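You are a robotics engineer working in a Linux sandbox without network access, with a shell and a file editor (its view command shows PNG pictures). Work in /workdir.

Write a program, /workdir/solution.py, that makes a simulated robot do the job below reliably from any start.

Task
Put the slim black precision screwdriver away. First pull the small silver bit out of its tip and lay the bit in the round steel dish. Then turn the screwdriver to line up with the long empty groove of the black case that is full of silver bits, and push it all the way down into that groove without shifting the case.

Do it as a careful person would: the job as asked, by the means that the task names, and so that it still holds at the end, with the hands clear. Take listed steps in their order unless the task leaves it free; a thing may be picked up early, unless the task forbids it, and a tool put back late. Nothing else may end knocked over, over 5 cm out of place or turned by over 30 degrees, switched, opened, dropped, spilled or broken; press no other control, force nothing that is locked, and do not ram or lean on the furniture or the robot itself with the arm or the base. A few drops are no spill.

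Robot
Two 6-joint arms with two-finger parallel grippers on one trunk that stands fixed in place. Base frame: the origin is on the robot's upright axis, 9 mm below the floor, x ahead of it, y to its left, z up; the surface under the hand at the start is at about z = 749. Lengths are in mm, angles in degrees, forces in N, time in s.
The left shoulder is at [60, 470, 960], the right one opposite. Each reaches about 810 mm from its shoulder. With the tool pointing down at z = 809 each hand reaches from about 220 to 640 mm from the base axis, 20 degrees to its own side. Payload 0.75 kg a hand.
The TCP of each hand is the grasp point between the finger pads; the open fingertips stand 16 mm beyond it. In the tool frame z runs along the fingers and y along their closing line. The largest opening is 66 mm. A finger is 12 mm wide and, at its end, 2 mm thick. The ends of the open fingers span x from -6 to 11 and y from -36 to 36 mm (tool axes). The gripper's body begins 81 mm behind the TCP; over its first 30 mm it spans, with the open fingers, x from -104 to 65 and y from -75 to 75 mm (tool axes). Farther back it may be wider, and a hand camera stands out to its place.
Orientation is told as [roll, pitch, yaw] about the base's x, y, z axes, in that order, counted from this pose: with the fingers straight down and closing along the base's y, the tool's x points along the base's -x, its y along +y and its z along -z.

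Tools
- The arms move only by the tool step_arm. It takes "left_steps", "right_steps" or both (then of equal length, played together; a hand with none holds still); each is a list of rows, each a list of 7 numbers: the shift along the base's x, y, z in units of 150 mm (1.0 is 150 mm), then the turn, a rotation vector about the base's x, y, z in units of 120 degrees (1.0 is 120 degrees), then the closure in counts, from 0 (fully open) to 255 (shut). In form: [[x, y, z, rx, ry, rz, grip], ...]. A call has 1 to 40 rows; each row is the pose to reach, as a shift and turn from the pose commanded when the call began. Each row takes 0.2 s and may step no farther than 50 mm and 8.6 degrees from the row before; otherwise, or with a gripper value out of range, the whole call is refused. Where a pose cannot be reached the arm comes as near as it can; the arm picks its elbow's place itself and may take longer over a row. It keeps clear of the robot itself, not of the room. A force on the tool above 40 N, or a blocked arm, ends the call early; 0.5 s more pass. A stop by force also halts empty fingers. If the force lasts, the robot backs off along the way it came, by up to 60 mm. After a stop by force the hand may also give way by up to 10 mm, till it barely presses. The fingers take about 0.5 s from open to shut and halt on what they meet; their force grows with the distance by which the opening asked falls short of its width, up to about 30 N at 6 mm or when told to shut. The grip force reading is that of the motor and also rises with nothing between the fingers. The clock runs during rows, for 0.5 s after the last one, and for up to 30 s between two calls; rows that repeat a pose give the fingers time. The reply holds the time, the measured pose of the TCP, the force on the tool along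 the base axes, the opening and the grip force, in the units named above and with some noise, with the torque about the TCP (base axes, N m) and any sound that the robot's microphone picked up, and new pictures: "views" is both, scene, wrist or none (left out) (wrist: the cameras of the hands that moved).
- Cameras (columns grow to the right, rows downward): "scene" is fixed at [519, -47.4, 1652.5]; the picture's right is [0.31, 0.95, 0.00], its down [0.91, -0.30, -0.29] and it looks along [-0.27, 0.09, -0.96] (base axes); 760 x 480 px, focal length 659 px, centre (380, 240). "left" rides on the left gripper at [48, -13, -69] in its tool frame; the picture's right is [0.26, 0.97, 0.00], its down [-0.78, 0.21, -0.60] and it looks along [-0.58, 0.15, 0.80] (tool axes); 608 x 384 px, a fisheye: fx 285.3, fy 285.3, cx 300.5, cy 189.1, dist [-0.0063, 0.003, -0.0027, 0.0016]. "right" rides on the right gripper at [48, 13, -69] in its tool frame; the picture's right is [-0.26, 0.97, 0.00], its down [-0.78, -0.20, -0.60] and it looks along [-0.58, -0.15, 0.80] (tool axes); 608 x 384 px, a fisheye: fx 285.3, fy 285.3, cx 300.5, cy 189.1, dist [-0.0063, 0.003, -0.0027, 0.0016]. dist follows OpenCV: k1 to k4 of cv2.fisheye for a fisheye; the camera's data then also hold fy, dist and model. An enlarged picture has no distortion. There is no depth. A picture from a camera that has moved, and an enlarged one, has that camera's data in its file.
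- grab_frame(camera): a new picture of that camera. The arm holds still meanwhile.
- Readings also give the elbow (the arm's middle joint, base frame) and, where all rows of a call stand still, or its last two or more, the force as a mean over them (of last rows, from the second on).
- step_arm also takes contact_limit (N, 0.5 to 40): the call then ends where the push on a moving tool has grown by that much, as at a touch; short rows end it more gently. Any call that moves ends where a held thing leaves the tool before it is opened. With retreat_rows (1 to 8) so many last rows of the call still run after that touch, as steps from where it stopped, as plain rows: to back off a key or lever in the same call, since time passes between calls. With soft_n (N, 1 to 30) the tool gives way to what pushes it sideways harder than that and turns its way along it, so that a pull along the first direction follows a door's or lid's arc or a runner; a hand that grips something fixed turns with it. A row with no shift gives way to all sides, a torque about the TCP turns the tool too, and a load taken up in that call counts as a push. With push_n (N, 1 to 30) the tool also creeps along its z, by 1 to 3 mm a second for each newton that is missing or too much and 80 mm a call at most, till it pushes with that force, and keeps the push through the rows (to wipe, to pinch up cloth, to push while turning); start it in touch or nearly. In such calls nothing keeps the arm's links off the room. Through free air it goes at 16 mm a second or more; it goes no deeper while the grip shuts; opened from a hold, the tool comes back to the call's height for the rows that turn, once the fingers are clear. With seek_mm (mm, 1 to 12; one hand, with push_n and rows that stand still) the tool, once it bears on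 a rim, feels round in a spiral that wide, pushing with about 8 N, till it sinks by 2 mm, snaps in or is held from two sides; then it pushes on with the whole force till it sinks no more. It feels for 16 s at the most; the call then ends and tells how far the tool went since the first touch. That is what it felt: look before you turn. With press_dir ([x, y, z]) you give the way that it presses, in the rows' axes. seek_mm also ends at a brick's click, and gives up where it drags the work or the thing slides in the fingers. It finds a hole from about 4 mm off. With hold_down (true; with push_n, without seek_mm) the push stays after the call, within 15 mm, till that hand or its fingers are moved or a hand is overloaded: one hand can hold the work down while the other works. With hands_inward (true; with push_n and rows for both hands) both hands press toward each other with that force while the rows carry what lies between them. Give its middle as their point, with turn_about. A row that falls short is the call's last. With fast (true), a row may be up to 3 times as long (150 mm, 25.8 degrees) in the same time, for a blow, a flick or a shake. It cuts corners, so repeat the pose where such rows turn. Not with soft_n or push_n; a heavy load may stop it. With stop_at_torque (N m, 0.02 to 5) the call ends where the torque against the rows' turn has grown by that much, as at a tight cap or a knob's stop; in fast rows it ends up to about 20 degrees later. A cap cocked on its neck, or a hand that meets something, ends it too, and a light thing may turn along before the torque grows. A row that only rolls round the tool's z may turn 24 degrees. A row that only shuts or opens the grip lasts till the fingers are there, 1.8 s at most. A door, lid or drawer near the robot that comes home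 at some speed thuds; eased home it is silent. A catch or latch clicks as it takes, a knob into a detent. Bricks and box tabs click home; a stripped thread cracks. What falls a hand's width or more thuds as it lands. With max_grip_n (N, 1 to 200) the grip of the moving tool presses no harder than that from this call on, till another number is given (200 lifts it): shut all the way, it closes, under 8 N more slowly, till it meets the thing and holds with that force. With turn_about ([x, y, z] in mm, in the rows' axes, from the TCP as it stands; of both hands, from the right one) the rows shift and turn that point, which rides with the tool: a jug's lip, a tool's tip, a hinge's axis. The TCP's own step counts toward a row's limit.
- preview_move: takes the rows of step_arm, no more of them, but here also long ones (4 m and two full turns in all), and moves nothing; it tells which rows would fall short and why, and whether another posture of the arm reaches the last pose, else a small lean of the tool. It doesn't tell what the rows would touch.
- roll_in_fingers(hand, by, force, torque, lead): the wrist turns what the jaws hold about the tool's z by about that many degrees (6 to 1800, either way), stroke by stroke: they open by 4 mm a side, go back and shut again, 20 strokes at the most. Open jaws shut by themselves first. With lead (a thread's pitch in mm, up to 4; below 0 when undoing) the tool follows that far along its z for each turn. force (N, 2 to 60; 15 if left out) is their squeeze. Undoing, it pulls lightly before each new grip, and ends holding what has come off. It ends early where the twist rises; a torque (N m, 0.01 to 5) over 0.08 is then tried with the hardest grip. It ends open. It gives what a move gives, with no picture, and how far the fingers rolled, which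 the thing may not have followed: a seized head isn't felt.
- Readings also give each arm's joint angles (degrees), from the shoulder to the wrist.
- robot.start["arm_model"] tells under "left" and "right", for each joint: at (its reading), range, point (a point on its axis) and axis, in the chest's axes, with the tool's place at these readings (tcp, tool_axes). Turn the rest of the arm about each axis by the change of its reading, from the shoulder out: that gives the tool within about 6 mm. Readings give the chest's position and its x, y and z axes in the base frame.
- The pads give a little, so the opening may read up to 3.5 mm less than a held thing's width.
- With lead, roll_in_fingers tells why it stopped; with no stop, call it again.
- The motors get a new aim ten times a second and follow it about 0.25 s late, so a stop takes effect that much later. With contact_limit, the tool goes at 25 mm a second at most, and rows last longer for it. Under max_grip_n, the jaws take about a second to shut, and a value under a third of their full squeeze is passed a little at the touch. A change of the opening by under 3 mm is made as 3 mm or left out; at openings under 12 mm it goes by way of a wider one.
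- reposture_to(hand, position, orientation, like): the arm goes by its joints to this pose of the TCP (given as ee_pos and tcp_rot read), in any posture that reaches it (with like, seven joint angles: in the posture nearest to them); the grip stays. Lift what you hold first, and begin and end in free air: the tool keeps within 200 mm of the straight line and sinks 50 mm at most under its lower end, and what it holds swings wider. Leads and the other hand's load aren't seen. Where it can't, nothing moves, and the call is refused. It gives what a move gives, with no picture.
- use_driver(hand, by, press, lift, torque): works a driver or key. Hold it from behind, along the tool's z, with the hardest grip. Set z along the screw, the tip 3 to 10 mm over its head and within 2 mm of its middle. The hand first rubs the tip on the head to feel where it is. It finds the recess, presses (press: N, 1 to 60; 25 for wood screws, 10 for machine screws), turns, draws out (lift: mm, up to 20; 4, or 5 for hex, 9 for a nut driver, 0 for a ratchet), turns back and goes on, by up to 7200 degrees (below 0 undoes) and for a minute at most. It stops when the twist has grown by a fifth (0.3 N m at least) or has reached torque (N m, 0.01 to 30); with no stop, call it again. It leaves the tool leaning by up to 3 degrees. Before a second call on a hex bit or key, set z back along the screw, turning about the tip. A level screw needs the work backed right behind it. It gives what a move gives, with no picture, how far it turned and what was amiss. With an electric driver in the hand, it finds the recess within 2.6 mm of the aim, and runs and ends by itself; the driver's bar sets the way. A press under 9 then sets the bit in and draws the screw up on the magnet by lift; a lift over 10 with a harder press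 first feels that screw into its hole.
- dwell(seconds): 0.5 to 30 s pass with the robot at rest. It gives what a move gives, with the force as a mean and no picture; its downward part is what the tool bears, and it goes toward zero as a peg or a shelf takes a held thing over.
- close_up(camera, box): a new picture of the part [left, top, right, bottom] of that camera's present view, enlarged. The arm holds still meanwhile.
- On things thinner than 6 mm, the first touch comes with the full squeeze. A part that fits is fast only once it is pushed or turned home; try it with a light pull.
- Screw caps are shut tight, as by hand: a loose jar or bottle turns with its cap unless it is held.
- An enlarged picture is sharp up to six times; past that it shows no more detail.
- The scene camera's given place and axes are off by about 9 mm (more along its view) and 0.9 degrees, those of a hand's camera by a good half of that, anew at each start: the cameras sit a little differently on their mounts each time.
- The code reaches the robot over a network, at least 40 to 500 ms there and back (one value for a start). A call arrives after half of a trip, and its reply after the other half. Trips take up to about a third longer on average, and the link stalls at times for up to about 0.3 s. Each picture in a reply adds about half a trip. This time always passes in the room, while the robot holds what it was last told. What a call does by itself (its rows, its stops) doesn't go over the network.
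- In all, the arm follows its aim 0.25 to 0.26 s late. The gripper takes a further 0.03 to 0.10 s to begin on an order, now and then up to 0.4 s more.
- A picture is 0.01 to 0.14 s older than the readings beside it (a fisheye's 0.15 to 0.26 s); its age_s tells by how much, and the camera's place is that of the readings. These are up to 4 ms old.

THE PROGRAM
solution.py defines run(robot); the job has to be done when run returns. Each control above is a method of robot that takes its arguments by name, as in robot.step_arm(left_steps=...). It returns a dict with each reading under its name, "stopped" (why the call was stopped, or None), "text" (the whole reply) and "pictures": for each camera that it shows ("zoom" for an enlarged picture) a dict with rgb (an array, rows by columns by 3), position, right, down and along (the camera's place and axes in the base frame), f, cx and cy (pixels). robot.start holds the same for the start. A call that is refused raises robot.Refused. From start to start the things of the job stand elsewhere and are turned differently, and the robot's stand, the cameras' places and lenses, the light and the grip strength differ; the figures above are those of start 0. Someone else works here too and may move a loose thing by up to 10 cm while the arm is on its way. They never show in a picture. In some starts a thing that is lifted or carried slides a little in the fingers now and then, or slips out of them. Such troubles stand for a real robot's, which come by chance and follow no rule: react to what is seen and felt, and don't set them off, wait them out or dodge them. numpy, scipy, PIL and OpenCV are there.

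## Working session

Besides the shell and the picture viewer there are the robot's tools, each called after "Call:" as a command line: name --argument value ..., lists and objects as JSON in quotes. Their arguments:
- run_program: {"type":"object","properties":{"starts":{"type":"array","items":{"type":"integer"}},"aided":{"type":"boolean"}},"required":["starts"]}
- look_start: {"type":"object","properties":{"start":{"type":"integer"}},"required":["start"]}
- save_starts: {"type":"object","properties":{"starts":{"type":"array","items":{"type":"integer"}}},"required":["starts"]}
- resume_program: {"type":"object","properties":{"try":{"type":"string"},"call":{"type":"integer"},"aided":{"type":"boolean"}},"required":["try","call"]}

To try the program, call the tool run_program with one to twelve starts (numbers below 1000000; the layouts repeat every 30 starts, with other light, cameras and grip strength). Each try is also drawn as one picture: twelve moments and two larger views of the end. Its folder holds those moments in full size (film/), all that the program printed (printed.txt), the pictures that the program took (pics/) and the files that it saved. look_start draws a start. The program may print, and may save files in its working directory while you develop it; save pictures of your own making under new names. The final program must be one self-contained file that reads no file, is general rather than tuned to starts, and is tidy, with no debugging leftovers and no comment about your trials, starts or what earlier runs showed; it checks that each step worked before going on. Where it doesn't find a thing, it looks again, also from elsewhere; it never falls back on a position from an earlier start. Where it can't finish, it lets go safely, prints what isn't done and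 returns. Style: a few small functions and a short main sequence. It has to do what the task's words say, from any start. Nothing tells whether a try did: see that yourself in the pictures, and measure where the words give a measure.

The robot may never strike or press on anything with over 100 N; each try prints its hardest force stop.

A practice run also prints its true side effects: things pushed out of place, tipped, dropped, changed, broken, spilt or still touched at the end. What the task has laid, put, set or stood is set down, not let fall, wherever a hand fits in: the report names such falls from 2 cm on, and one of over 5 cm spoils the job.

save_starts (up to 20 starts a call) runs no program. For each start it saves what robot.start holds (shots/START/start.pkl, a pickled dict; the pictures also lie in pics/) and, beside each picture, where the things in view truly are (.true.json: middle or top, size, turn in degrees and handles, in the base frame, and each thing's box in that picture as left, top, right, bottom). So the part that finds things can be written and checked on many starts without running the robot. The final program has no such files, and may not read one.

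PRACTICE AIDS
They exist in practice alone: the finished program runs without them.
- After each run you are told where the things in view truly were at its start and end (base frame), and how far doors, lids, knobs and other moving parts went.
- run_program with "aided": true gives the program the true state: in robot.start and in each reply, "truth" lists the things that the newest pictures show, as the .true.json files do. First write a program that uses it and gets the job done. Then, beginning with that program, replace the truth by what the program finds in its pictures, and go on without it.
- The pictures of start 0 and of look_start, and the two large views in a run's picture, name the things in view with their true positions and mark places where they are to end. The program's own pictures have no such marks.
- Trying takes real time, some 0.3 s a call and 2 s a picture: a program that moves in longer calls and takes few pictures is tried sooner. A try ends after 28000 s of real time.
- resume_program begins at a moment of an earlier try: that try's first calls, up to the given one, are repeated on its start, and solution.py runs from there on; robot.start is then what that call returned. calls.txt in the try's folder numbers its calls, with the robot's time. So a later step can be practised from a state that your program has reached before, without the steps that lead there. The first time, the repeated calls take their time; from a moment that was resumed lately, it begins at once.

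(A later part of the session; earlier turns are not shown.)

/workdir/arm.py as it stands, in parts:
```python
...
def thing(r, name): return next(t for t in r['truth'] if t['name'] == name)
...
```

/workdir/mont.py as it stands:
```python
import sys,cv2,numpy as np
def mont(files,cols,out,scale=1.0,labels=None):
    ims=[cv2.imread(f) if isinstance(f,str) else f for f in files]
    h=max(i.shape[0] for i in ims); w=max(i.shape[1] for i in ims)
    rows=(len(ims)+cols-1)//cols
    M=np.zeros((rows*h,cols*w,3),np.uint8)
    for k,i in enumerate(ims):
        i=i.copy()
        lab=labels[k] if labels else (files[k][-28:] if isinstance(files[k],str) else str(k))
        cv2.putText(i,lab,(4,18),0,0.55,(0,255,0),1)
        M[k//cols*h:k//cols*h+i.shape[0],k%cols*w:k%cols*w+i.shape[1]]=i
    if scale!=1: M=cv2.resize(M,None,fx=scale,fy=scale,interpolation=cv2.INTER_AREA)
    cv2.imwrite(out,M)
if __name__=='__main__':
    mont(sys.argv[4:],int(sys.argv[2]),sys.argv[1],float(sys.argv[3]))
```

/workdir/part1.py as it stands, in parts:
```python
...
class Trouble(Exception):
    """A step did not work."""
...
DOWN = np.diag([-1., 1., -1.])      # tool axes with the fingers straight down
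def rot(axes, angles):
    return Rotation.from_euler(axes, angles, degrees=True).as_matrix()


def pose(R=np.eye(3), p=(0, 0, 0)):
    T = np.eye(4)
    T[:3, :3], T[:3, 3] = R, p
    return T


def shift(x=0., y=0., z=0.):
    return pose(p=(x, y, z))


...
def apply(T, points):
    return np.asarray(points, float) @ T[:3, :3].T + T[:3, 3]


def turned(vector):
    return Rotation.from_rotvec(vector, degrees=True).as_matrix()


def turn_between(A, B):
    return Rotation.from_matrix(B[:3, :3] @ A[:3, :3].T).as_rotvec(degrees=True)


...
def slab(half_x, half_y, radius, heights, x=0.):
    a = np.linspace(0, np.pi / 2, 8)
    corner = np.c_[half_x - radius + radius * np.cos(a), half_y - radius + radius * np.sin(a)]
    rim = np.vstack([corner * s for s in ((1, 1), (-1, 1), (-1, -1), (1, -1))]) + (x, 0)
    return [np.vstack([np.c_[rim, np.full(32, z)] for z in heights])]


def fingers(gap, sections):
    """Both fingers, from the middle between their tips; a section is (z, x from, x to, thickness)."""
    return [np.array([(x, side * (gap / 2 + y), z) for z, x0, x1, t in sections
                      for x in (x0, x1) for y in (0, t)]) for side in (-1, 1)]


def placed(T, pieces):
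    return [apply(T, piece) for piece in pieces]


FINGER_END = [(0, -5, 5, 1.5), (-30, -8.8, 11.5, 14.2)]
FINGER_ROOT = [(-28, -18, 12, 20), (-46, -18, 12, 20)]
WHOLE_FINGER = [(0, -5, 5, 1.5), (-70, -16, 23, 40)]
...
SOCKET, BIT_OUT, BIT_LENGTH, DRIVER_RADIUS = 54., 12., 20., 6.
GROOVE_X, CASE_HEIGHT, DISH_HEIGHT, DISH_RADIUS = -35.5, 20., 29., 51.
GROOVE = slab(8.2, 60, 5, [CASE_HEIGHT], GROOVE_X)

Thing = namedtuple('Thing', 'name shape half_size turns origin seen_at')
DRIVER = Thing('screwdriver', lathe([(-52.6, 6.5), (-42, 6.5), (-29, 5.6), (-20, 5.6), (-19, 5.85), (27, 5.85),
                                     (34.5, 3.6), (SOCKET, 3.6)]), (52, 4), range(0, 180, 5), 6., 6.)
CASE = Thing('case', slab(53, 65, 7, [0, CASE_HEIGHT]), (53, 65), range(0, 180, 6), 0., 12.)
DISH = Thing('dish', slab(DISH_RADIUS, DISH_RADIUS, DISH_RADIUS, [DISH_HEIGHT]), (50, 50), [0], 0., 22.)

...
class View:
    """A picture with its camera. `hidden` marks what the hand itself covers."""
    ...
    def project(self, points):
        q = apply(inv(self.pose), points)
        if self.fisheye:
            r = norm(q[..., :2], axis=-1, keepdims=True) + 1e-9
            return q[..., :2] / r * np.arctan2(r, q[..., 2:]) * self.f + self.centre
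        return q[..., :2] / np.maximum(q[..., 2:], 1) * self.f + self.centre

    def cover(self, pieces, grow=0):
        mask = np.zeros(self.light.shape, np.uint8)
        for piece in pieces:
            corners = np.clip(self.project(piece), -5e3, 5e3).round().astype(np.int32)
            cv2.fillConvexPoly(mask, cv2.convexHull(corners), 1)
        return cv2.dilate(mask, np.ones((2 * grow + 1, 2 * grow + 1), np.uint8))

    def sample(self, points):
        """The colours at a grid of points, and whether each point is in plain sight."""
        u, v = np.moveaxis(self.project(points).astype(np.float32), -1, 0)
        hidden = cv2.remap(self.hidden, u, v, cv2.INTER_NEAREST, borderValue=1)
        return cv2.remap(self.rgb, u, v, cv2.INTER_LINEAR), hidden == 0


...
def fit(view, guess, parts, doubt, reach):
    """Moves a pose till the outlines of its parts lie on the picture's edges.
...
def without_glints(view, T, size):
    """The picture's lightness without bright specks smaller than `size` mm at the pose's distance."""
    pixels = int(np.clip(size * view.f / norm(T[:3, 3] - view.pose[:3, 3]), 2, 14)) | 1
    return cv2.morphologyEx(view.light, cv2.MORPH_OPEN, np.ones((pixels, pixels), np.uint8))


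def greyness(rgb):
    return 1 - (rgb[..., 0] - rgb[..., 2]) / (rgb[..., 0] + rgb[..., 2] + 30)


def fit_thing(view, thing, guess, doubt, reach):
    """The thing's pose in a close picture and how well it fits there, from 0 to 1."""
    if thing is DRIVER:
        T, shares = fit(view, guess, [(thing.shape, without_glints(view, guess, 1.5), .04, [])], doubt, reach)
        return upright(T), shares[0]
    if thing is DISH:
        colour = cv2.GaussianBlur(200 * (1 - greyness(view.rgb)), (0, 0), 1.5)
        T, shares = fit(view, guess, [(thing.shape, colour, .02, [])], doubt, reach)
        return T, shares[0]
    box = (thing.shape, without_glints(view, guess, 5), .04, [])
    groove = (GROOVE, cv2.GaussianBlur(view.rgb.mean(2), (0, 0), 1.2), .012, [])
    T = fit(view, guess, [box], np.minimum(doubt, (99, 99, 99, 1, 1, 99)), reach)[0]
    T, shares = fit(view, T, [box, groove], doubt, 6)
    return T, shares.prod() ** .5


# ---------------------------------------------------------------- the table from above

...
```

```bash
cd /workdir && python3 - <<'EOF'
s=open('part1.py').read()
s=s.replace("'name shape half_size turns origin seen_at'","'name shape origin seen_at'")
s=s.replace("(SOCKET, 3.6)]), (52, 4), range(0, 180, 5), 6., 6.)","(SOCKET, 3.6)]), 6., 6.)")
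s=s.replace("[0, CASE_HEIGHT]), (53, 65), range(0, 180, 6), 0., 12.)","[0, CASE_HEIGHT]), 0., 12.)")
s=s.replace("[DISH_HEIGHT]), (50, 50), [0], 0., 22.)","[DISH_HEIGHT]), 0., 22.)")
open('part1.py','w').write(s)
EOF
cat > part2.py <<'EOF'


# ---------------------------------------------------------------- cameras and arms

class Camera:
    def __init__(self, robot, name):
        self.robot, self.name = robot, name
        self.wide = View(robot.start['pictures'][name])

    def look(self, points=None, margin=0):
        """A new picture: the whole view, or enlarged around the points with a margin in mm."""
        if points is None:
            reply = self.robot.grab_frame(camera=self.name)
        else:
            uv, size = self.wide.project(points), np.array(self.wide.light.shape[::-1])
            margin *= self.wide.f / norm(points.mean(0) - self.wide.pose[:3, 3])
            border = np.array([60 * self.wide.fisheye, 0])
            low = np.clip(uv.min(0) - margin, border, size - border - 40)
            high = np.clip(uv.max(0) + margin, low + 40, size - border)
            reply = self.robot.close_up(camera=self.name, box=[int(x) for x in (*low, *high)])
        return View(next(iter(reply['pictures'].values())))


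class Hand(Camera):
    """An arm. `T` is the pose of the middle between its fingertips, `held` that of the screwdriver from there."""

    PLAY = np.array([.14, .95, .38, .1, .16, .14])    # how far friction lets each joint trail its command
    NOTICE = np.array([.04, .06, .07, .15, .12, .15])  # the least change of a joint that is worth a command

    def __init__(self, robot, side):
        super().__init__(robot, side)
        self.sign = 1 if side == 'right' else -1
        self.shoulder = np.array([60., -470. * self.sign, 960.])
        self.tip, self.held, self.closure = shift(z=16), None, 0
        self.read(robot.start)
        self.mount = inv(self.tcp) @ self.wide.pose
        self.aim, self.sag, self.way, self.play = self.q, np.zeros(6), np.zeros(6), self.PLAY

    @property
    def T(self):
        return self.tcp @ self.tip

    def read(self, reply):
        self.tcp = pose(rot('xyz', reply[self.name + '_tcp_rot']) @ DOWN, reply[self.name + '_ee_pos'])
        self.q, self.gap = self.joints(self.tcp), reply[self.name + '_finger_gap']
        self.force = np.array(reply[self.name + '_wrist_force'])

    def forward(self, q):
        upper = rot('ZY', [self.sign * q[0], q[1]])
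        lower = upper @ rot('y', q[2])
        R = lower @ rot('ZYZ', [self.sign * q[3], q[4], self.sign * q[5]])
        return pose(R, self.shoulder + upper @ (60, 0, 300) + 300 * lower[:, 2] + 200 * R[:, 2])

    def joints(self, tcp):
        wrist = apply(tcp, (0, 0, -200)) - self.shoulder
        upper, kink = np.hypot(60, 300), np.arctan2(60, 300)
        bend = np.arccos(np.clip((wrist @ wrist - upper ** 2 - 300 ** 2) / (600 * upper), -1, 1))
        lean = np.arctan2(norm(wrist[:2]), wrist[2]) - np.arctan2(300 * np.sin(bend), upper + 300 * np.cos(bend))
        swing = np.arctan2(wrist[1], wrist[0])
        lower = Rotation.from_euler('ZY', [swing, lean + bend])
        a, b, c = (lower.inv() * Rotation.from_matrix(tcp[:3, :3])).as_euler('ZYZ')
        return np.degrees([self.sign * swing, lean - kink, bend + kink, self.sign * a, b, self.sign * c])

    def stretch(self, T):
        """How far the wrist is from the shoulder with the fingertips at this pose."""
        return norm(apply(T @ inv(self.tip), (0, 0, -200)) - self.shoulder)

    def command(self, aims, **options):
        """Sends joint angles as rows, with more rows between those that lie far apart."""
        path, last = [], self.aim
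        for aim in aims:
            A, B = self.forward(last), self.forward(aim)
            count = int(max(norm((B - A)[:3, 3]) / 45, norm(turn_between(A, B)) / 8)) + 1
            path += list(np.linspace(last, aim, count + 1)[1:])
            last = aim
        for first in range(0, len(path), 40):
            A, part = self.forward(self.aim), path[first:first + 40]
            rows = [[*((B - A)[:3, 3] / 150), *(turn_between(A, B) / 120), self.closure]
                    for B in map(self.forward, part)]
            reply = self.robot.step_arm(**{self.name + '_steps': rows}, **options)
            self.read(reply)
            self.aim = self.q + self.sag if reply['stopped'] else part[-1]
            if reply['stopped']:
                return reply['stopped']

    def move(self, goal, step=25., touching=False):
        """Goes straight to the goal, leading each joint by its play, and learns from where it ends up."""
        if self.stretch(goal) > 600:
            raise Trouble(f'the {self.name} hand does not reach far enough')
        start, way, at, aims = self.T, np.zeros(6), self.q, []
        turn, travel = turn_between(start, goal), (goal - start)[:3, 3]
        count = int(max(norm(travel) / step, norm(turn) / 5)) + 1
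        for share in np.arange(1, count + 1) / count:
            q = self.joints(pose(turned(share * turn) @ start[:3, :3], start[:3, 3] + share * travel) @ inv(self.tip))
            worth = abs(q - at) > self.NOTICE
            way, at = np.where(worth, np.sign(q - at), way), np.where(worth, q, at)
            aims.append(at + self.sag + way * self.play)
        stopped = self.command(aims + aims[-1:] * 2)
        if stopped:
            raise Trouble(f'the {self.name} arm was stopped: {stopped}')
        if not touching:
            miss = (at - self.q) * abs(way)
            miss *= np.where(abs(miss) > .3, 1, .6)
            turned_back = (way * self.way < 0) & (norm(travel) < 30) & (norm(turn) < 5)
            play = np.clip(self.play + .5 * turned_back * way * miss, .5 * self.PLAY, 1.5 * self.PLAY)
            self.sag, self.play = self.sag + miss - way * (play - self.play), play
        self.way = np.where(way != 0, way, self.way)

    def settle(self, goal, within=1.2, step=25.):
        for _ in range(8):
            self.move(goal, step)
            if norm((goal - self.T)[:3, 3]) < within and norm(turn_between(self.T, goal)) < within:
                break

    def grip(self, gap):
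        """Sets the opening with the arm at ease; 0 shuts the fingers with their full force."""
        self.closure = round(255 * (1 - gap / 66))
        self.command([self.q + self.sag] * 6)

    def look(self, points=None, margin=0):
        self.wide.pose = self.tcp @ self.mount
        view = super().look(points, margin)
        view.hidden |= view.cover(placed(self.T, fingers(self.gap, WHOLE_FINGER)), 4)
        return view

    def find_fingertips(self):
        """Measures where the open fingers are in the hand's own camera; tells whether that worked."""
        ends, roots = fingers(self.gap, FINGER_END), fingers(self.gap, FINGER_ROOT)
        self.wide.pose = self.tcp @ self.mount
        view = super().look(np.vstack(placed(self.T, ends)), 14)
        T, shares = fit(view, self.T, [(ends, without_glints(view, self.T, 1), .04, roots)], (6, 6, 6, .4, .4, .4), 50)
        if shares[0] > .6:
            self.tip = inv(self.tcp) @ T
        return shares[0] > .6
EOF
cat > ov.py <<'EOF'
import cv2, numpy as np
def overlay(view, T, pieces, G=None, size=None):
    im = np.clip(255*(view.rgb[..., ::-1]/255)**.6,0,255).astype(np.uint8).copy()
    im[view.hidden>0] = (im[view.hidden>0]*.8+np.array([50,0,0])).astype(np.uint8)
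    for P,c in ((G,(255,128,0)),(T,(0,255,0))):
        if P is None: continue
        for grp in pieces:
            m=view.cover([q@P[:3,:3].T+P[:3,3] for q in grp])
            cs,_=cv2.findContours(m,cv2.RETR_LIST,cv2.CHAIN_APPROX_NONE)
            for k in cs:
                for p in k[::5,0]: im[p[1]:p[1]+2,p[0]:p[0]+2]=c
    return im
EOF
cat > t2.py <<'EOF'
exec(open('part1.py').read())
import pickle,time
from ov import overlay
from mont import mont
np.set_printoptions(precision=1,suppress=True,linewidth=150)
ims=[];lab=[]
for run in ('007_start1','007_start2'):
    for e in pickle.load(open(f'runs/{run}/log.pkl','rb')):
        if 'pic' not in e: continue
        v=View(e['pic']); tag=e['tag']; T=pose(e['R'],e['p'])@shift(z=16); t0=time.time()
        if tag=='scene': tr={t['name']:t for t in e['truth']}; continue
        if tag in('fl0','fr0'):
            ends,roots=fingers(e['gap'],FINGER_END),fingers(e['gap'],FINGER_ROOT)
            F,sh=fit(v,T,[(ends,without_glints(v,T,1),.04,roots)],(6,6,6,.4,.4,.4),50)
            print(run,tag,(inv(T)@F)[:3,3],turn_between(T,F),sh,round(time.time()-t0,2)); ims.append(overlay(v,F,[ends],T)); lab.append(tag)
            globals()['tip'+e['cam']]=inv(T)@F
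        if tag[0]=='f': continue
        if e['cam']!='scene': v.hidden|=v.cover(placed(T@globals()['tip'+e['cam']],fingers(e['gap'],WHOLE_FINGER)),4)
        if tag=='sd' or tag[0]=='d':
            d=tr['precision screwdriver']; G=pose(rot('z',d['yaw']),d['centre']); th=DRIVER
        else:
            g=tr['bit case groove']; R=rot('z',g['yaw']-180); G=pose(R,np.array(g['top'])+R@[35.5,0,-7]); th=CASE
        out=[]
        for flip in (0,180):
            F,q=fit_thing(v,th,G@pose(rot('z',flip)),(20,20,20,4,4,10) if th is CASE else (20,20,20,.01,4,10),80)
            out.append((F,q))
        F=out[0][0]
        print(run,tag,(F-G)[:3,3],turn_between(G,F),'%.2f %.2f'%(out[0][1],out[1][1]),round(time.time()-t0,2))
        if tag in('sd','sc','cr1','cl0','d0'): ims.append(overlay(v,F,[th.shape]+([GROOVE] if th is CASE else []),G)); lab.append(tag)
mont(ims,5,'v/a.png',.45,lab)
EOF
python3 t2.py; python3 -c "
import pickle;d=pickle.load(open('shots/0/start.pkl','rb'));print([j['range'] for j in d['arm_model']['left']['joints']] if 'joints' in d['arm_model']['left'] else d['arm_model']['left'])"
```

```text
007_start1 sd [-20.1   2.2  17.4] [-0.2  5.5 -0.9] 0.91 0.53 0.08
007_start1 sc [-16.7   3.4   0.3] [ 0.4  0.6 -1.1] 0.99 0.61 0.15
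007_start1 fl0 [-3.6  3.8 10.5] [ 0.4  0.  -0.2] [0.8] 0.03
007_start1 fr0 [4.  0.4 1. ] [-0.4  0.2 -0.2] [0.9] 0.03
007_start1 cr0 [-0.  -2.9 -3.1] [-2.7 -3.   3.9] 0.80 0.56 0.15
007_start1 cr1 [-6.7  0.6 -5.1] [-1.6 -0.1  4.6] 0.54 0.49 0.15
007_start1 cr2 [ 2.5 -6.4  1.8] [-1.7  0.3  3.1] 0.59 0.45 0.15
007_start1 cr3 [-2.2 -2.9 -2.8] [-2.3 -3.9  4. ] 0.85 0.46 0.13
007_start1 cr4 [ 4.7 -4.4 -3.8] [ 0.7 -0.9  4.2] 0.39 0.55 0.13
007_start1 cr5 [ 5.9 -1.5  0.4] [-2.  -0.6  3.7] 0.91 0.45 0.13
007_start1 cr6 [ 6.2  2.3 -9.7] [3.1 0.3 5.8] 0.42 0.35 0.14
007_start1 cr7 [ 2.5 -4.5 -1.4] [-1.8 -0.7  3.9] 0.69 0.59 0.12
007_start1 cr8 [-3.2 -1.1 -4.7] [-4.9  1.4  4.4] 0.53 0.54 0.15
007_start1 cr9 [ 0.7 -3.5 -3.5] [-2.7 -3.2  3.9] 0.74 0.53 0.15
007_start1 cl0 [ -7.4   0.9 -19.1] [ 0.4 -3.9 -1.9] 0.85 0.40 0.13
007_start1 cl1 [ -9.9  -2.5 -18. ] [ 0.2 -3.6 -2.1] 0.78 0.43 0.14
007_start1 cl2 [ -5.5   3.4 -18.8] [ 1.1 -2.8 -1.7] 0.88 0.42 0.13
007_start1 cl3 [ -8.8  -0.9 -18. ] [ 0.6 -4.2 -1.8] 0.85 0.35 0.15
007_start1 cl4 [ 13.5  -9.3 -10.5] [ 1.4 -1.2 -1.3] 0.91 0.49 0.13
007_start1 d0 [ -7.    3.2 -17.1] [ 0.  -0.  -1.7] 0.90 0.49 0.08
007_start1 d1 [ -6.1   3.5 -15.3] [ 0.1 -1.7 -1.6] 0.94 0.46 0.08
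007_start1 d2 [ -2.8   7.  -15.5] [-0.1  2.6 -2.3] 0.95 0.41 0.08
007_start2 sd [ 7.  -7.2 -3. ] [-0.2  1.2 -1.1] 0.96 0.61 0.07
007_start2 sc [  7.6 -13.9 -24.1] [ 5.5 -5.4  0.2] 0.78 0.57 0.11
007_start2 fl0 [ 6.3 -3.2 -7.7] [ 0.1  0.1 -0.3] [0.8] 0.03
007_start2 fr0 [ 6.5 -0.5  0.3] [-0.4  0.5 -0.1] [0.9] 0.03
007_start2 cr0 [ -1.8 -13.8  -4.8] [-0.9  1.5  1.2] 0.65 0.56 0.14
007_start2 cr1 [ -4.8 -10.1  -7.4] [-2.   2.2  1.9] 0.64 0.64 0.14
007_start2 cr3 [ -4.8 -10.7  -1.7] [-2.1 -1.3  1.9] 0.85 0.50 0.13
007_start2 cr4 [ -0.7 -14.4  -3.3] [-1.7  6.9  1. ] 0.47 0.45 0.12
007_start2 cr5 [  0.9 -14.9  -4.3] [-2.6  1.6  0.5] 0.93 0.47 0.13
007_start2 cr6 [-4.6 -9.2 -9. ] [-1.2  1.3  1.9] 0.92 0.60 0.13
007_start2 cr7 [-3.9 -8.6 -0.6] [-1.6  1.3  1.6] 0.81 0.62 0.11
007_start2 cr8 [-2.  -9.3 -2.4] [-2.8 -2.4  1.8] 0.74 0.45 0.14
007_start2 cr9 [ -1.9 -15.   -5.3] [-0.5  1.3  1.1] 0.66 0.56 0.13
007_start2 cl0 [ 1.  -1.5 -1.2] [ 1.5 -7.8 -2.6] 0.84 0.46 0.13
007_start2 cl1 [ 0.7  5.6 -8.2] [ 3.7 -3.8 -2. ] 0.72 0.52 0.14
007_start2 cl2 [ 2.1 -1.7  3.5] [ 1.2 -7.4 -2.9] 0.86 0.34 0.13
007_start2 cl3 [ 0.6 -3.   2.3] [ 1.3 -8.  -3. ] 0.78 0.43 0.13
007_start2 cl4 [-0.6 -3.3  1.8] [ 1.5 -5.5 -2.9] 0.75 0.39 0.13
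007_start2 d0 [-5.2 -3.8  2.5] [ 0.7 -3.9 -0.5] 0.49 0.52 0.07
007_start2 d1 [-3.4 -0.4  0.5] [ 0.3 -2.1 -3.5] 0.85 0.50 0.07
007_start2 d2 [ 3.6 -0.7  2.7] [ 0.2 -1.5 -2.8] 0.97 0.56 0.06
{'at': [54.21, 27.9, 0.01, 60.27, -0.09, 92.58, 54.21], 'range': [[-175.0, 175.0], [-104.0, 70.0], [0.0, 0.0], [2.0, 178.0], [-175.0, 175.0], [-105.0, 126.0], [-175.0, 175.0]], 'point': [[60.0, 470.0, -48.0], [60.0, 470.0, 0.0], [60.0, 470.0, 0.0], [172.9, 313.4, 237.3], [289.8, 151.3, 243.6], [348.3, 70.2, 246.8], [347.6, 71.4, 142.1]], 'axis': [[0.0, 0.0, -1.0], [0.8111, 0.5849, 0.0], [0.0, 0.0, 0.0], [0.8111, 0.5849, 0.0], [-0.5846, 0.8107, -0.0319], [0.8111, 0.5849, 0.0016], [0.0064, -0.0115, 0.9999]], 'slides': [False, False, False, False, False, False, False], 'tcp': [347.1, 72.5, 47.1], 'tool_axes': [[-1.0, -0.0009, 0.0056], [-0.0009, 0.9999, 0.0115], [-0.0056, 0.0115, -0.9999]]}
```

View /workdir/v/a.png

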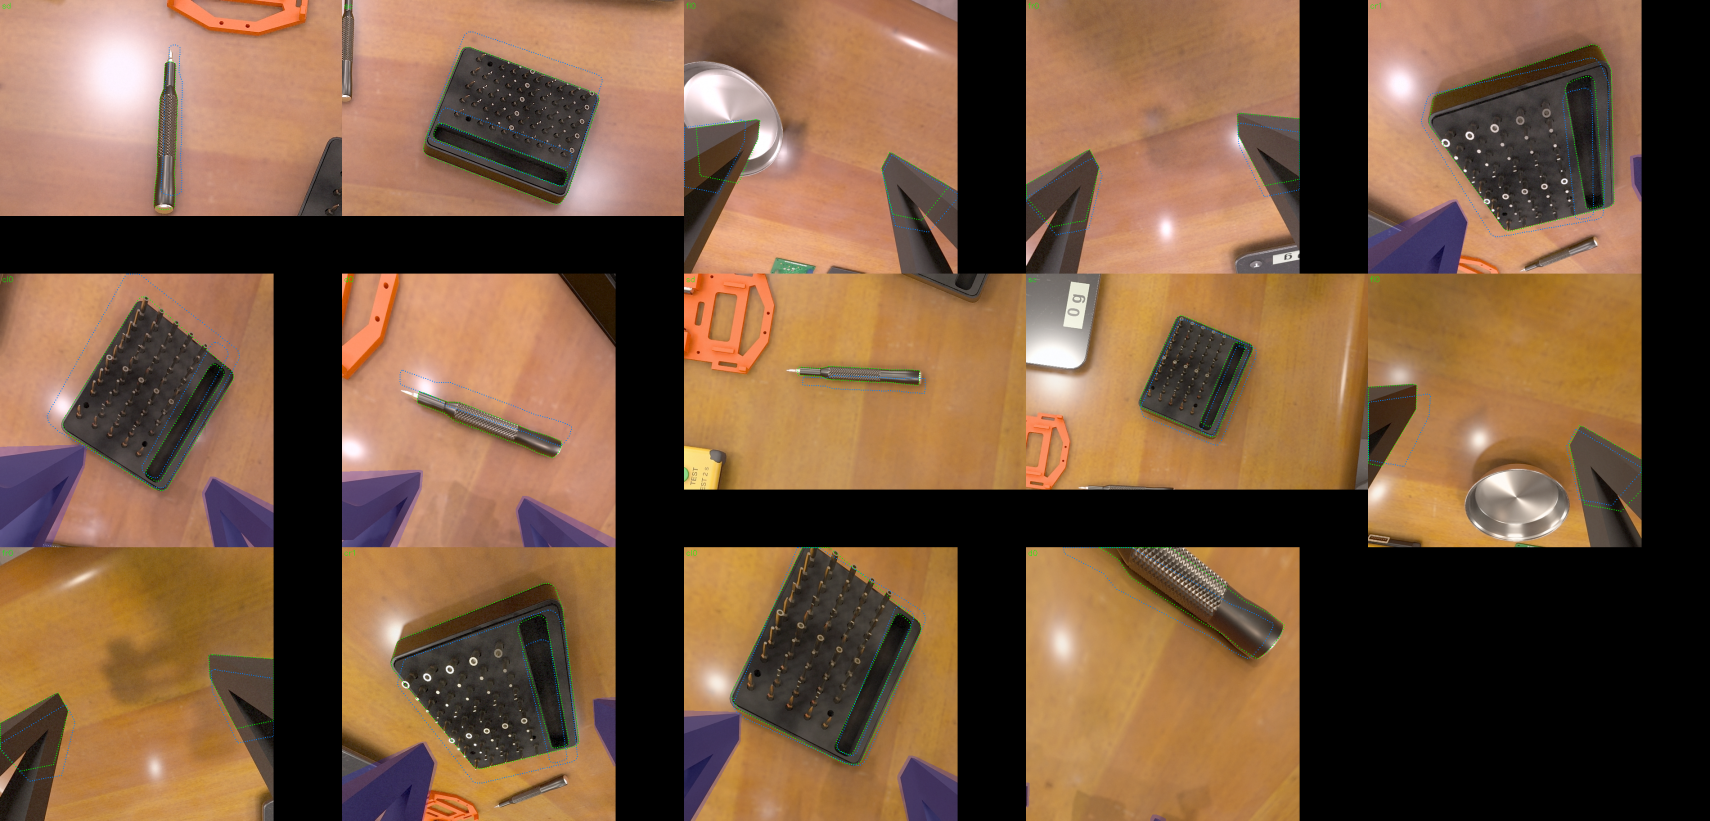

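```bash
cd /workdir && cat > t3.py <<'EOF'
exec(open('part1.py').read())
import pickle,time,sys
from ov import overlay
from mont import mont
np.set_printoptions(precision=1,suppress=True,linewidth=150)
ims=[];lab=[]
for run in ('007_start1','007_start2'):
    for e in pickle.load(open(f'runs/{run}/log.pkl','rb')):
        if 'pic' not in e: continue
        v=View(e['pic']); tag=e['tag']; T=pose(e['R'],e['p'])@shift(z=16); t0=time.time()
        if tag=='scene': tr={t['name']:t for t in e['truth']}; continue
        if run[-1]+tag not in sys.argv[1:]: continue
        v.hidden|=v.cover(placed(T@shift(5,0,0),fingers(e['gap'],WHOLE_FINGER)),4)
        g=tr['bit case groove']; R=rot('z',g['yaw']-180); G=pose(R,np.array(g['top'])+R@[35.5,0,-7]); th=CASE
        F,q=fit_thing(v,th,G,(20,20,20,4,4,10),80)
        ims.append(overlay(v,F,[th.shape,GROOVE])); lab.append(run[-1]+tag)
mont(ims,3,'v/a.png',.9,lab)
EOF
python3 t3.py 1cr1 1cr2 1cr4 1cr6 2cr0 2cr4
```

```text
(no output)
```

View /workdir/v/a.png

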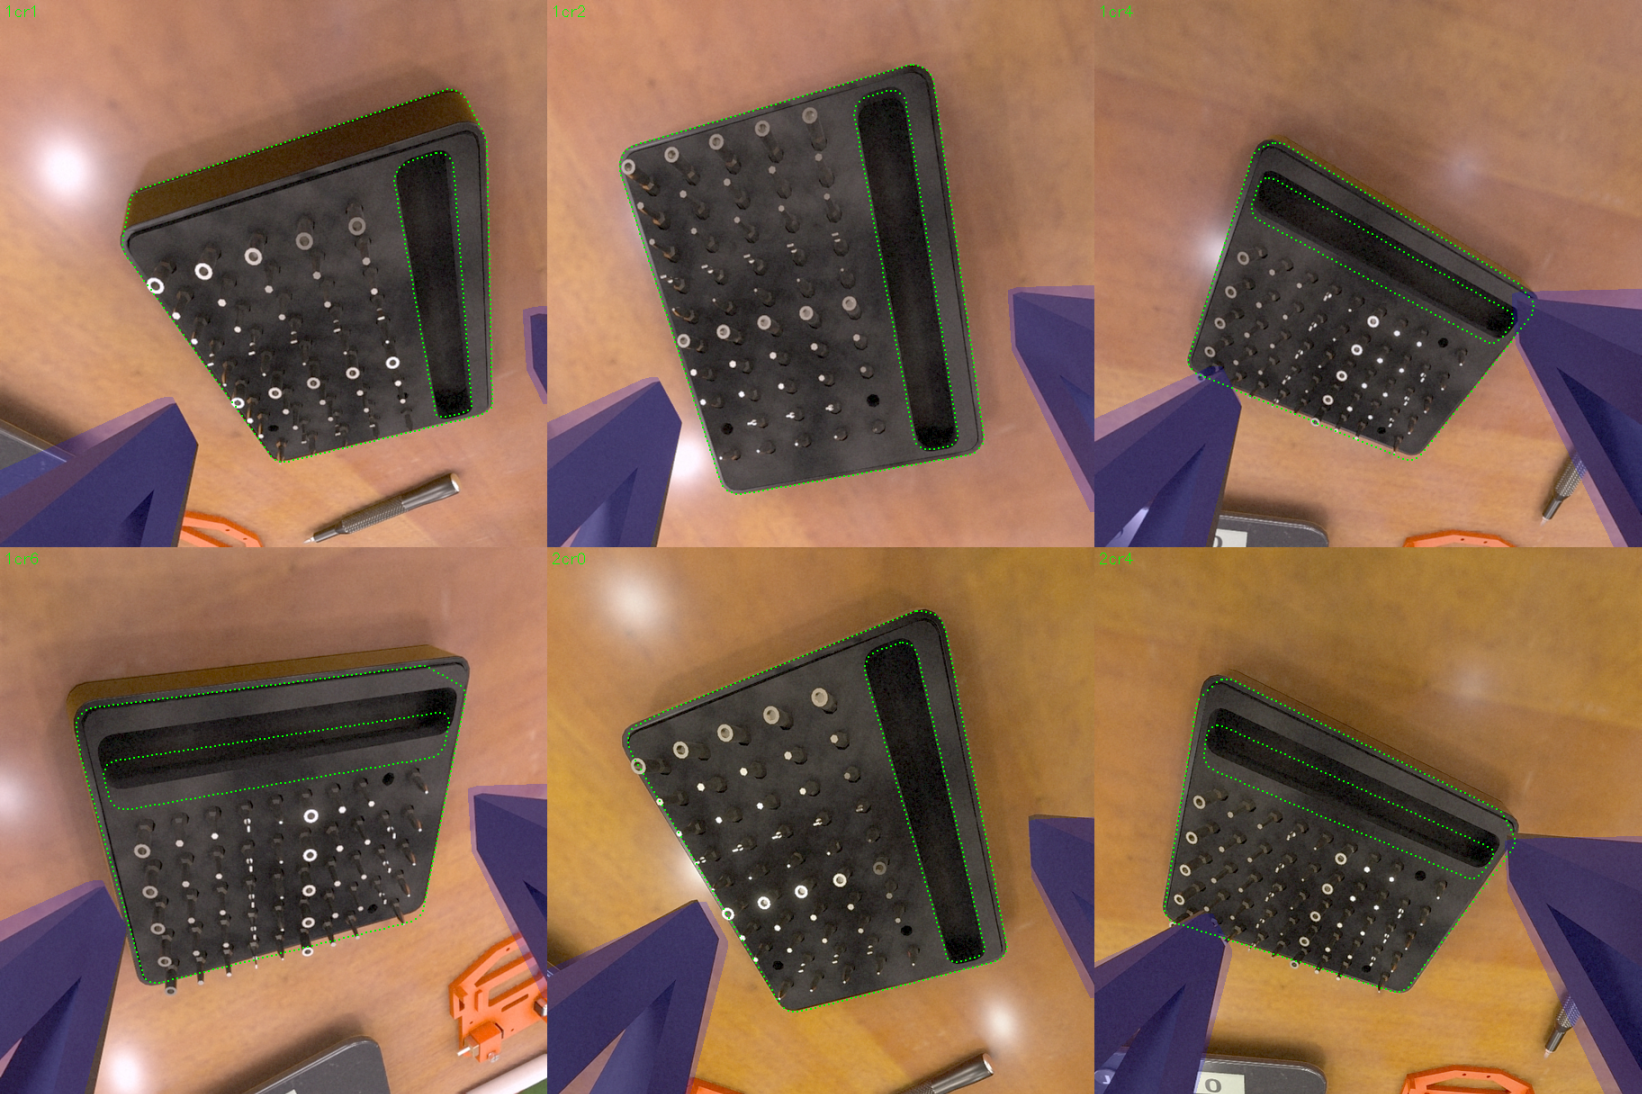

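```bash
cd /workdir && python3 - <<'EOF'
s=open('part1.py').read()
old=s[s.index("    if thing is DISH:\n        colour"):s.index("# ---------------------------------------------------------------- the table from above")]
new='''    colour = np.clip(1 - greyness(cv2.GaussianBlur(view.rgb, (0, 0), 1.2)), 0, .25) * 400
    if thing is DISH:
        T, shares = fit(view, guess, [(thing.shape, colour, .02, [])], doubt, reach)
        return T, shares[0]
    top = (CASE_TOP, cv2.morphologyEx(colour, cv2.MORPH_OPEN, np.ones((7, 7), np.uint8)), .05, [])
    box = (thing.shape, without_glints(view, guess, 5), .04, [])
    groove = (GROOVE, cv2.GaussianBlur(view.rgb.mean(2), (0, 0), 1.2), .012, [])
    T = fit(view, guess, [top], doubt, reach)[0]
    T, shares = fit(view, T, [box, groove], doubt, 8)
    print('   ',shares)
    return T, shares.prod() ** .5


'''
s=s.replace(old,new)
s=s.replace("GROOVE = slab(","CASE_TOP = slab(53, 65, 7, [CASE_HEIGHT])\nGROOVE = slab(")
open('part1.py','w').write(s)
EOF
sed -i 's/precision=1/precision=2/' t2.py; python3 t2.py | paste - - - 2>/dev/null | head -0; python3 t2.py | awk '/^    /{a=b;b=$0;next}{if($2 ~ /^(c|sc)/)print $0,a}' | cut -c10-
```

```text
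1 sc [-16.69   3.39   0.3 ] [ 0.36  0.59 -1.1 ] 0.99 0.61 0.15     [0.99 1.  ]
1 cr0 [-0.   -2.88 -3.14] [-2.67 -3.    3.93] 0.80 0.56 0.16     [0.82 0.77]
1 cr1 [-6.74  0.56 -5.08] [-1.63 -0.13  4.59] 0.54 0.49 0.16     [0.97 0.3 ]
1 cr2 [ 2.47 -6.37  1.75] [-1.69  0.3   3.15] 0.59 0.45 0.16     [1.   0.34]
1 cr3 [-2.23 -2.94 -2.73] [-2.26 -3.99  4.02] 0.84 0.45 0.15     [0.81 0.88]
1 cr4 [ 5.46 -5.06 -7.46] [ 0.27 -6.91  4.65] 0.77 0.55 0.13     [0.7  0.86]
1 cr5 [ 5.94 -1.47  0.36] [-2.05 -0.6   3.74] 0.91 0.45 0.14     [0.92 0.9 ]
1 cr6 [-2.12  2.49 -4.76] [-1.71 -0.83  4.37] 0.87 0.62 0.15     [0.86 0.87]
1 cr7 [ 2.54 -4.55 -1.36] [-1.79 -0.73  3.92] 0.69 0.59 0.13     [0.97 0.49]
1 cr8 [-3.82 -5.07 -3.23] [-2.49  0.18  4.14] 0.70 0.61 0.15     [0.83 0.58]
1 cr9 [ 0.68 -3.47 -3.49] [-2.7  -3.18  3.95] 0.74 0.51 0.16     [0.82 0.67]
1 cl0 [ -7.4    0.92 -19.11] [ 0.43 -3.94 -1.93] 0.85 0.39 0.15     [0.82 0.88]
1 cl1 [ -8.53   2.32 -18.41] [ 1.64 -1.76 -2.08] 0.79 0.45 0.15     [0.75 0.83]
1 cl2 [ -5.51   3.37 -18.78] [ 1.13 -2.78 -1.69] 0.88 0.42 0.14     [0.86 0.89]
1 cl3 [ -8.81  -0.9  -17.98] [ 0.59 -4.15 -1.81] 0.85 0.35 0.14     [0.82 0.89]
1 cl4 [ 13.54  -9.31 -10.51] [ 1.43 -1.22 -1.31] 0.91 0.49 0.13     [0.83 1.  ]
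2 sc [  6.67 -10.74 -18.42] [-1.14 -2.25 -0.58] 0.77 0.67 0.11     [0.76 0.77]
2 cr0 [ -1.79 -13.8   -4.82] [-0.98  1.56  1.17] 0.63 0.55 0.16     [0.88 0.46]
2 cr1 [ -4.82 -10.13  -7.35] [-1.95  2.21  1.91] 0.64 0.64 0.14     [0.92 0.45]
2 cr3 [ -4.78 -10.69  -1.68] [-2.05 -1.23  1.91] 0.85 0.50 0.14     [0.84 0.86]
2 cr4 [ -3.26 -13.98  -3.04] [-1.52  1.69  1.35] 0.92 0.54 0.15     [0.94 0.89]
2 cr5 [  0.88 -14.9   -4.33] [-2.62  1.57  0.51] 0.93 0.47 0.15     [0.95 0.91]
2 cr6 [-4.61 -9.16 -8.98] [-1.15  1.32  1.9 ] 0.92 0.60 0.14     [0.9  0.94]
2 cr7 [-3.93 -8.64 -0.65] [-1.56  1.31  1.58] 0.81 0.62 0.13     [0.98 0.66]
2 cr8 [ -2.96 -13.03  -2.84] [-2.64  1.7   1.62] 0.75 0.53 0.17     [0.82 0.69]
2 cr9 [ -1.72 -15.06  -3.58] [-2.65  1.59  1.26] 0.66 0.52 0.16     [0.93 0.47]
2 cl0 [ 1.01 -1.53 -1.22] [ 1.46 -7.84 -2.59] 0.85 0.34 0.16     [0.81 0.88]
2 cl1 [ 0.68  5.56 -8.22] [ 3.65 -3.79 -2.05] 0.71 0.52 0.15     [0.77 0.66]
2 cl2 [ 2.11 -1.71  3.55] [ 1.23 -7.43 -2.86] 0.86 0.34 0.14     [0.82 0.9 ]
2 cl3 [0.92 0.74 1.88] [ 2.56 -3.85 -2.79] 0.78 0.37 0.15     [0.83 0.74]
2 cl4 [0.32 1.35 1.54] [ 2.61 -3.77 -2.78] 0.77 0.40 0.16     [0.84 0.7 ]
```

```bash
cd /workdir && sed -i "/print('   ',shares)/d" part1.py && cat > t3.py <<'EOF'
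exec(open('part1.py').read())
import pickle,time,sys
from mont import mont
import matplotlib; matplotlib.use('Agg'); import matplotlib.pyplot as plt
fig,ax=plt.subplots(2,2,figsize=(16,9)); ims=[]
for run in ('007_start1','007_start2'):
    for e in pickle.load(open(f'runs/{run}/log.pkl','rb')):
        if 'pic' not in e: continue
        v=View(e['pic']); tag=e['tag']; T=pose(e['R'],e['p'])@shift(z=16); t0=time.time()
        if tag=='scene': tr={t['name']:t for t in e['truth']}; continue
        if run[-1]+tag not in sys.argv[1:]: continue
        v.hidden|=v.cover(placed(T@shift(5,0,0),fingers(e['gap'],WHOLE_FINGER)),4)
        g=tr['bit case groove']; R=rot('z',g['yaw']-180); G=pose(R,np.array(g['top'])+R@[35.5,0,-7]); th=CASE
        F,q=fit_thing(v,th,G,(20,20,20,4,4,10),80)
        xs=np.arange(-58,-15,.2); ys=np.arange(-70,70,.2)
        X,Y=np.meshgrid(xs,ys,indexing='ij')
        rgb,_=v.sample(apply(F,np.dstack([X,Y,0*X+20]))); gr=rgb.mean(2); ims.append(gr)
        ax[0,0].plot(xs,gr[:,abs(ys)<45].mean(1),label=run[-1]+tag); ax[0,1].plot(abs(ys),gr[abs(xs+35.5)<2].mean(0))
ax[0,0].legend(); ax[0,0].set_ylim(0,40); ax[0,0].grid(); ax[0,1].set_xlim(50,70); ax[0,1].set_ylim(0,40); ax[0,1].grid()
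ax[1,0].imshow(np.vstack(ims[:2]),vmin=0,vmax=35,cmap='gray'); ax[1,1].imshow(np.vstack(ims[2:4]),vmin=0,vmax=35,cmap='gray')
plt.tight_layout(); plt.savefig('v/a.png',dpi=90)
EOF
python3 t3.py 1cr1 1cr2 1cr5 2cr1 2cr6 2cr9 1cl4
```

```text
Traceback (most recent call last):
  File "/workdir/t3.py", line 4, in <module>
    import matplotlib; matplotlib.use('Agg'); import matplotlib.pyplot as plt
    ^^^^^^^^^^^^^^^^^
ModuleNotFoundError: No module named 'matplotlib'
```

View /workdir/v/a.png

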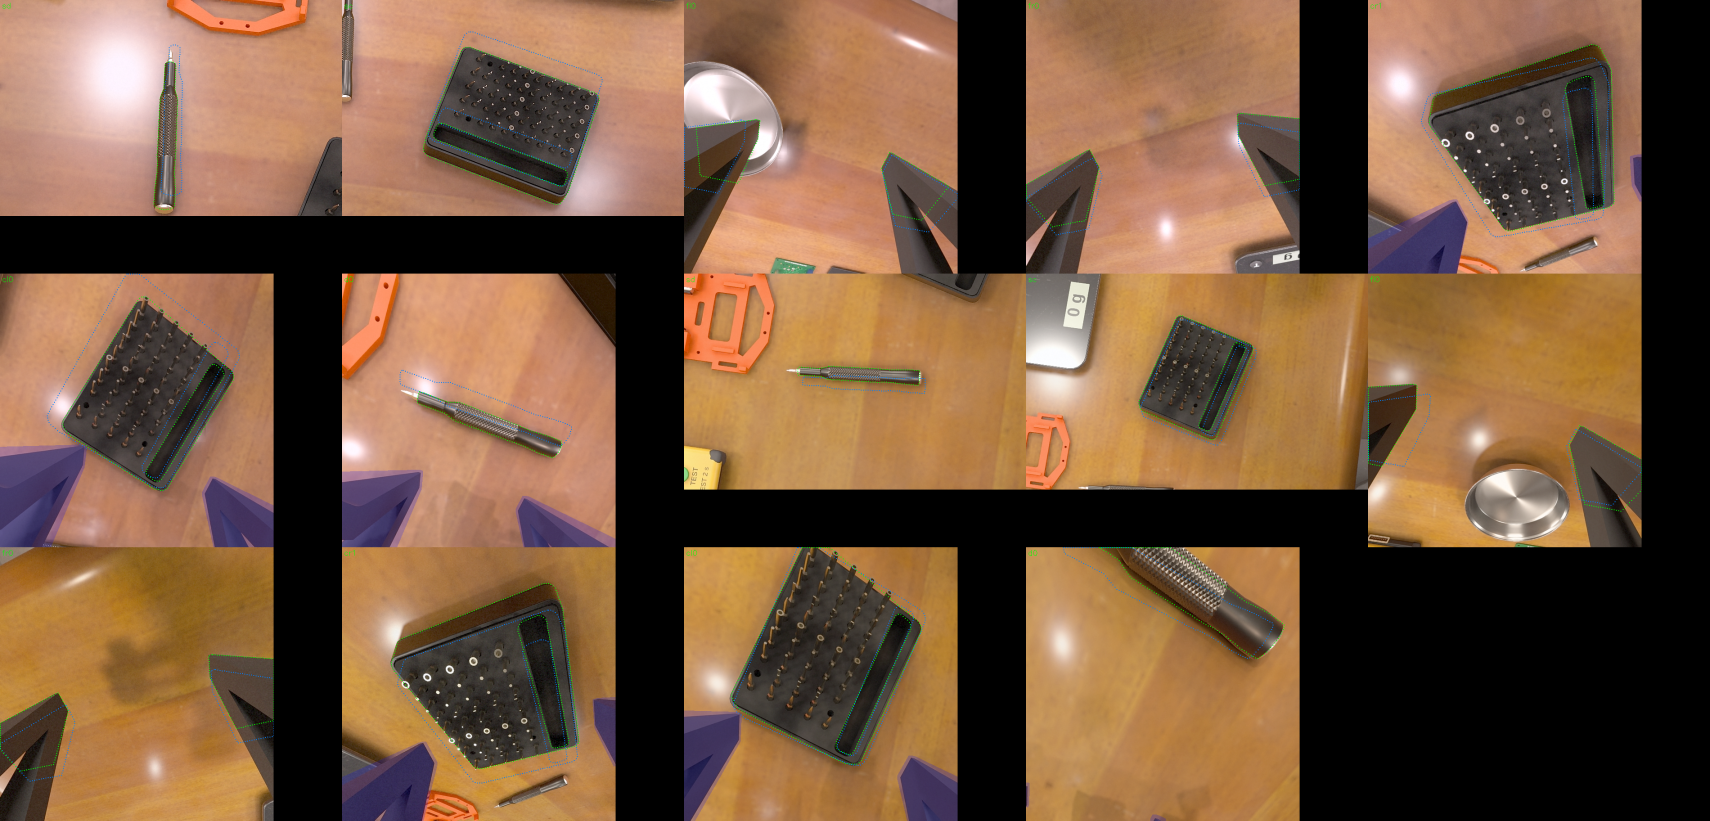

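```bash
cd /workdir && python3 - <<'EOF'
s=open('t3.py').read()
s=s.replace("import matplotlib; matplotlib.use('Agg'); import matplotlib.pyplot as plt\nfig,ax=plt.subplots(2,2,figsize=(16,9)); ims=[]","ims=[]")
s=s[:s.index("        ax[0,0].plot")]+'''        p=gr[:,abs(ys)<45].mean(1); d=gaussian_filter1d(p,1,order=1); m=(xs>-48)&(xs<-23)
        p2=gr[abs(xs+35.5)<2].mean(0); d2=gaussian_filter1d(p2,1,order=1); a=(ys<-55)&(ys>-62.5); b=(ys>55)&(ys<62.5)
        print(run[-1]+tag,'%.1f %.1f | %.1f %.1f'%(xs[m][d[m].argmin()],xs[m][d[m].argmax()],ys[a][d2[a].argmin()],ys[b][d2[b].argmax()]),p[(xs>-47)&(xs<-24)][::5].round().astype(int))
'''
open('t3.py','w').write(s)
EOF
python3 t3.py 1cr1 1cr2 1cr5 1cr7 2cr0 2cr1 2cr5 2cr6 2cr9 1cl4 1cl0
```

```text
1cr1 -44.2 -28.0 | -60.6 62.2 [32 32 32 22 18 12  8  8  9  9 10 10 12 13 12 11 10  9  9 20 26 26 25]
1cr2 -43.2 -28.2 | -60.8 61.2 [30 30 30 22  8  6  7  7  8  8  9 11 12 11 10  9  8  8  7 23 25 25 25]
1cr5 -43.8 -27.6 | -61.0 61.2 [36 36 36 35 16 15 14 12 12 11 11  6  3  3  5  8  9  9  9 10 30 29 28]
1cr7 -43.8 -29.0 | -61.4 60.6 [30 30 30 27  6  6  7  7  7  8 10 11 11 10  9  9  9  8 15 25 25 24 24]
1cl0 -43.8 -27.4 | -61.8 61.8 [30 30 30 27 16 14  5  6  7  7  8  8 10 11 11 10  9  8  8  8 25 24 24]
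1cl4 -43.8 -27.4 | -60.4 60.4 [31 31 31 28  1  2  2  2  2  4  5  5  6  6  6  6  7  7  7  6 26 27 26]
2cr0 -43.4 -28.2 | -61.0 61.6 [25 25 25 22  4  5  6  6  6  7  7  8  8  7  6  6  6  5  5 20 19 19 19]
2cr1 -43.6 -28.8 | -60.6 62.2 [26 26 26 24  6  6  7  7  7  7  9 10  9  8  7  7  6  6  5 20 21 21 20]
2cr5 -43.8 -27.6 | -61.2 61.0 [27 27 27 27 10  9  8  7  7  6  6  1  2  2  3  4  4  4  4  4 23 21 20]
2cr6 -43.6 -27.6 | -60.4 61.8 [28 28 28 29  8  9 11 10  9  8  7  6  6  6  2  3  5  7  7  6 23 22 22]
2cr9 -43.6 -28.6 | -61.4 61.6 [24 24 24 22  4  5  5  6  6  6  7  8  7  7  6  6  5  5  4 18 19 19 19]
```

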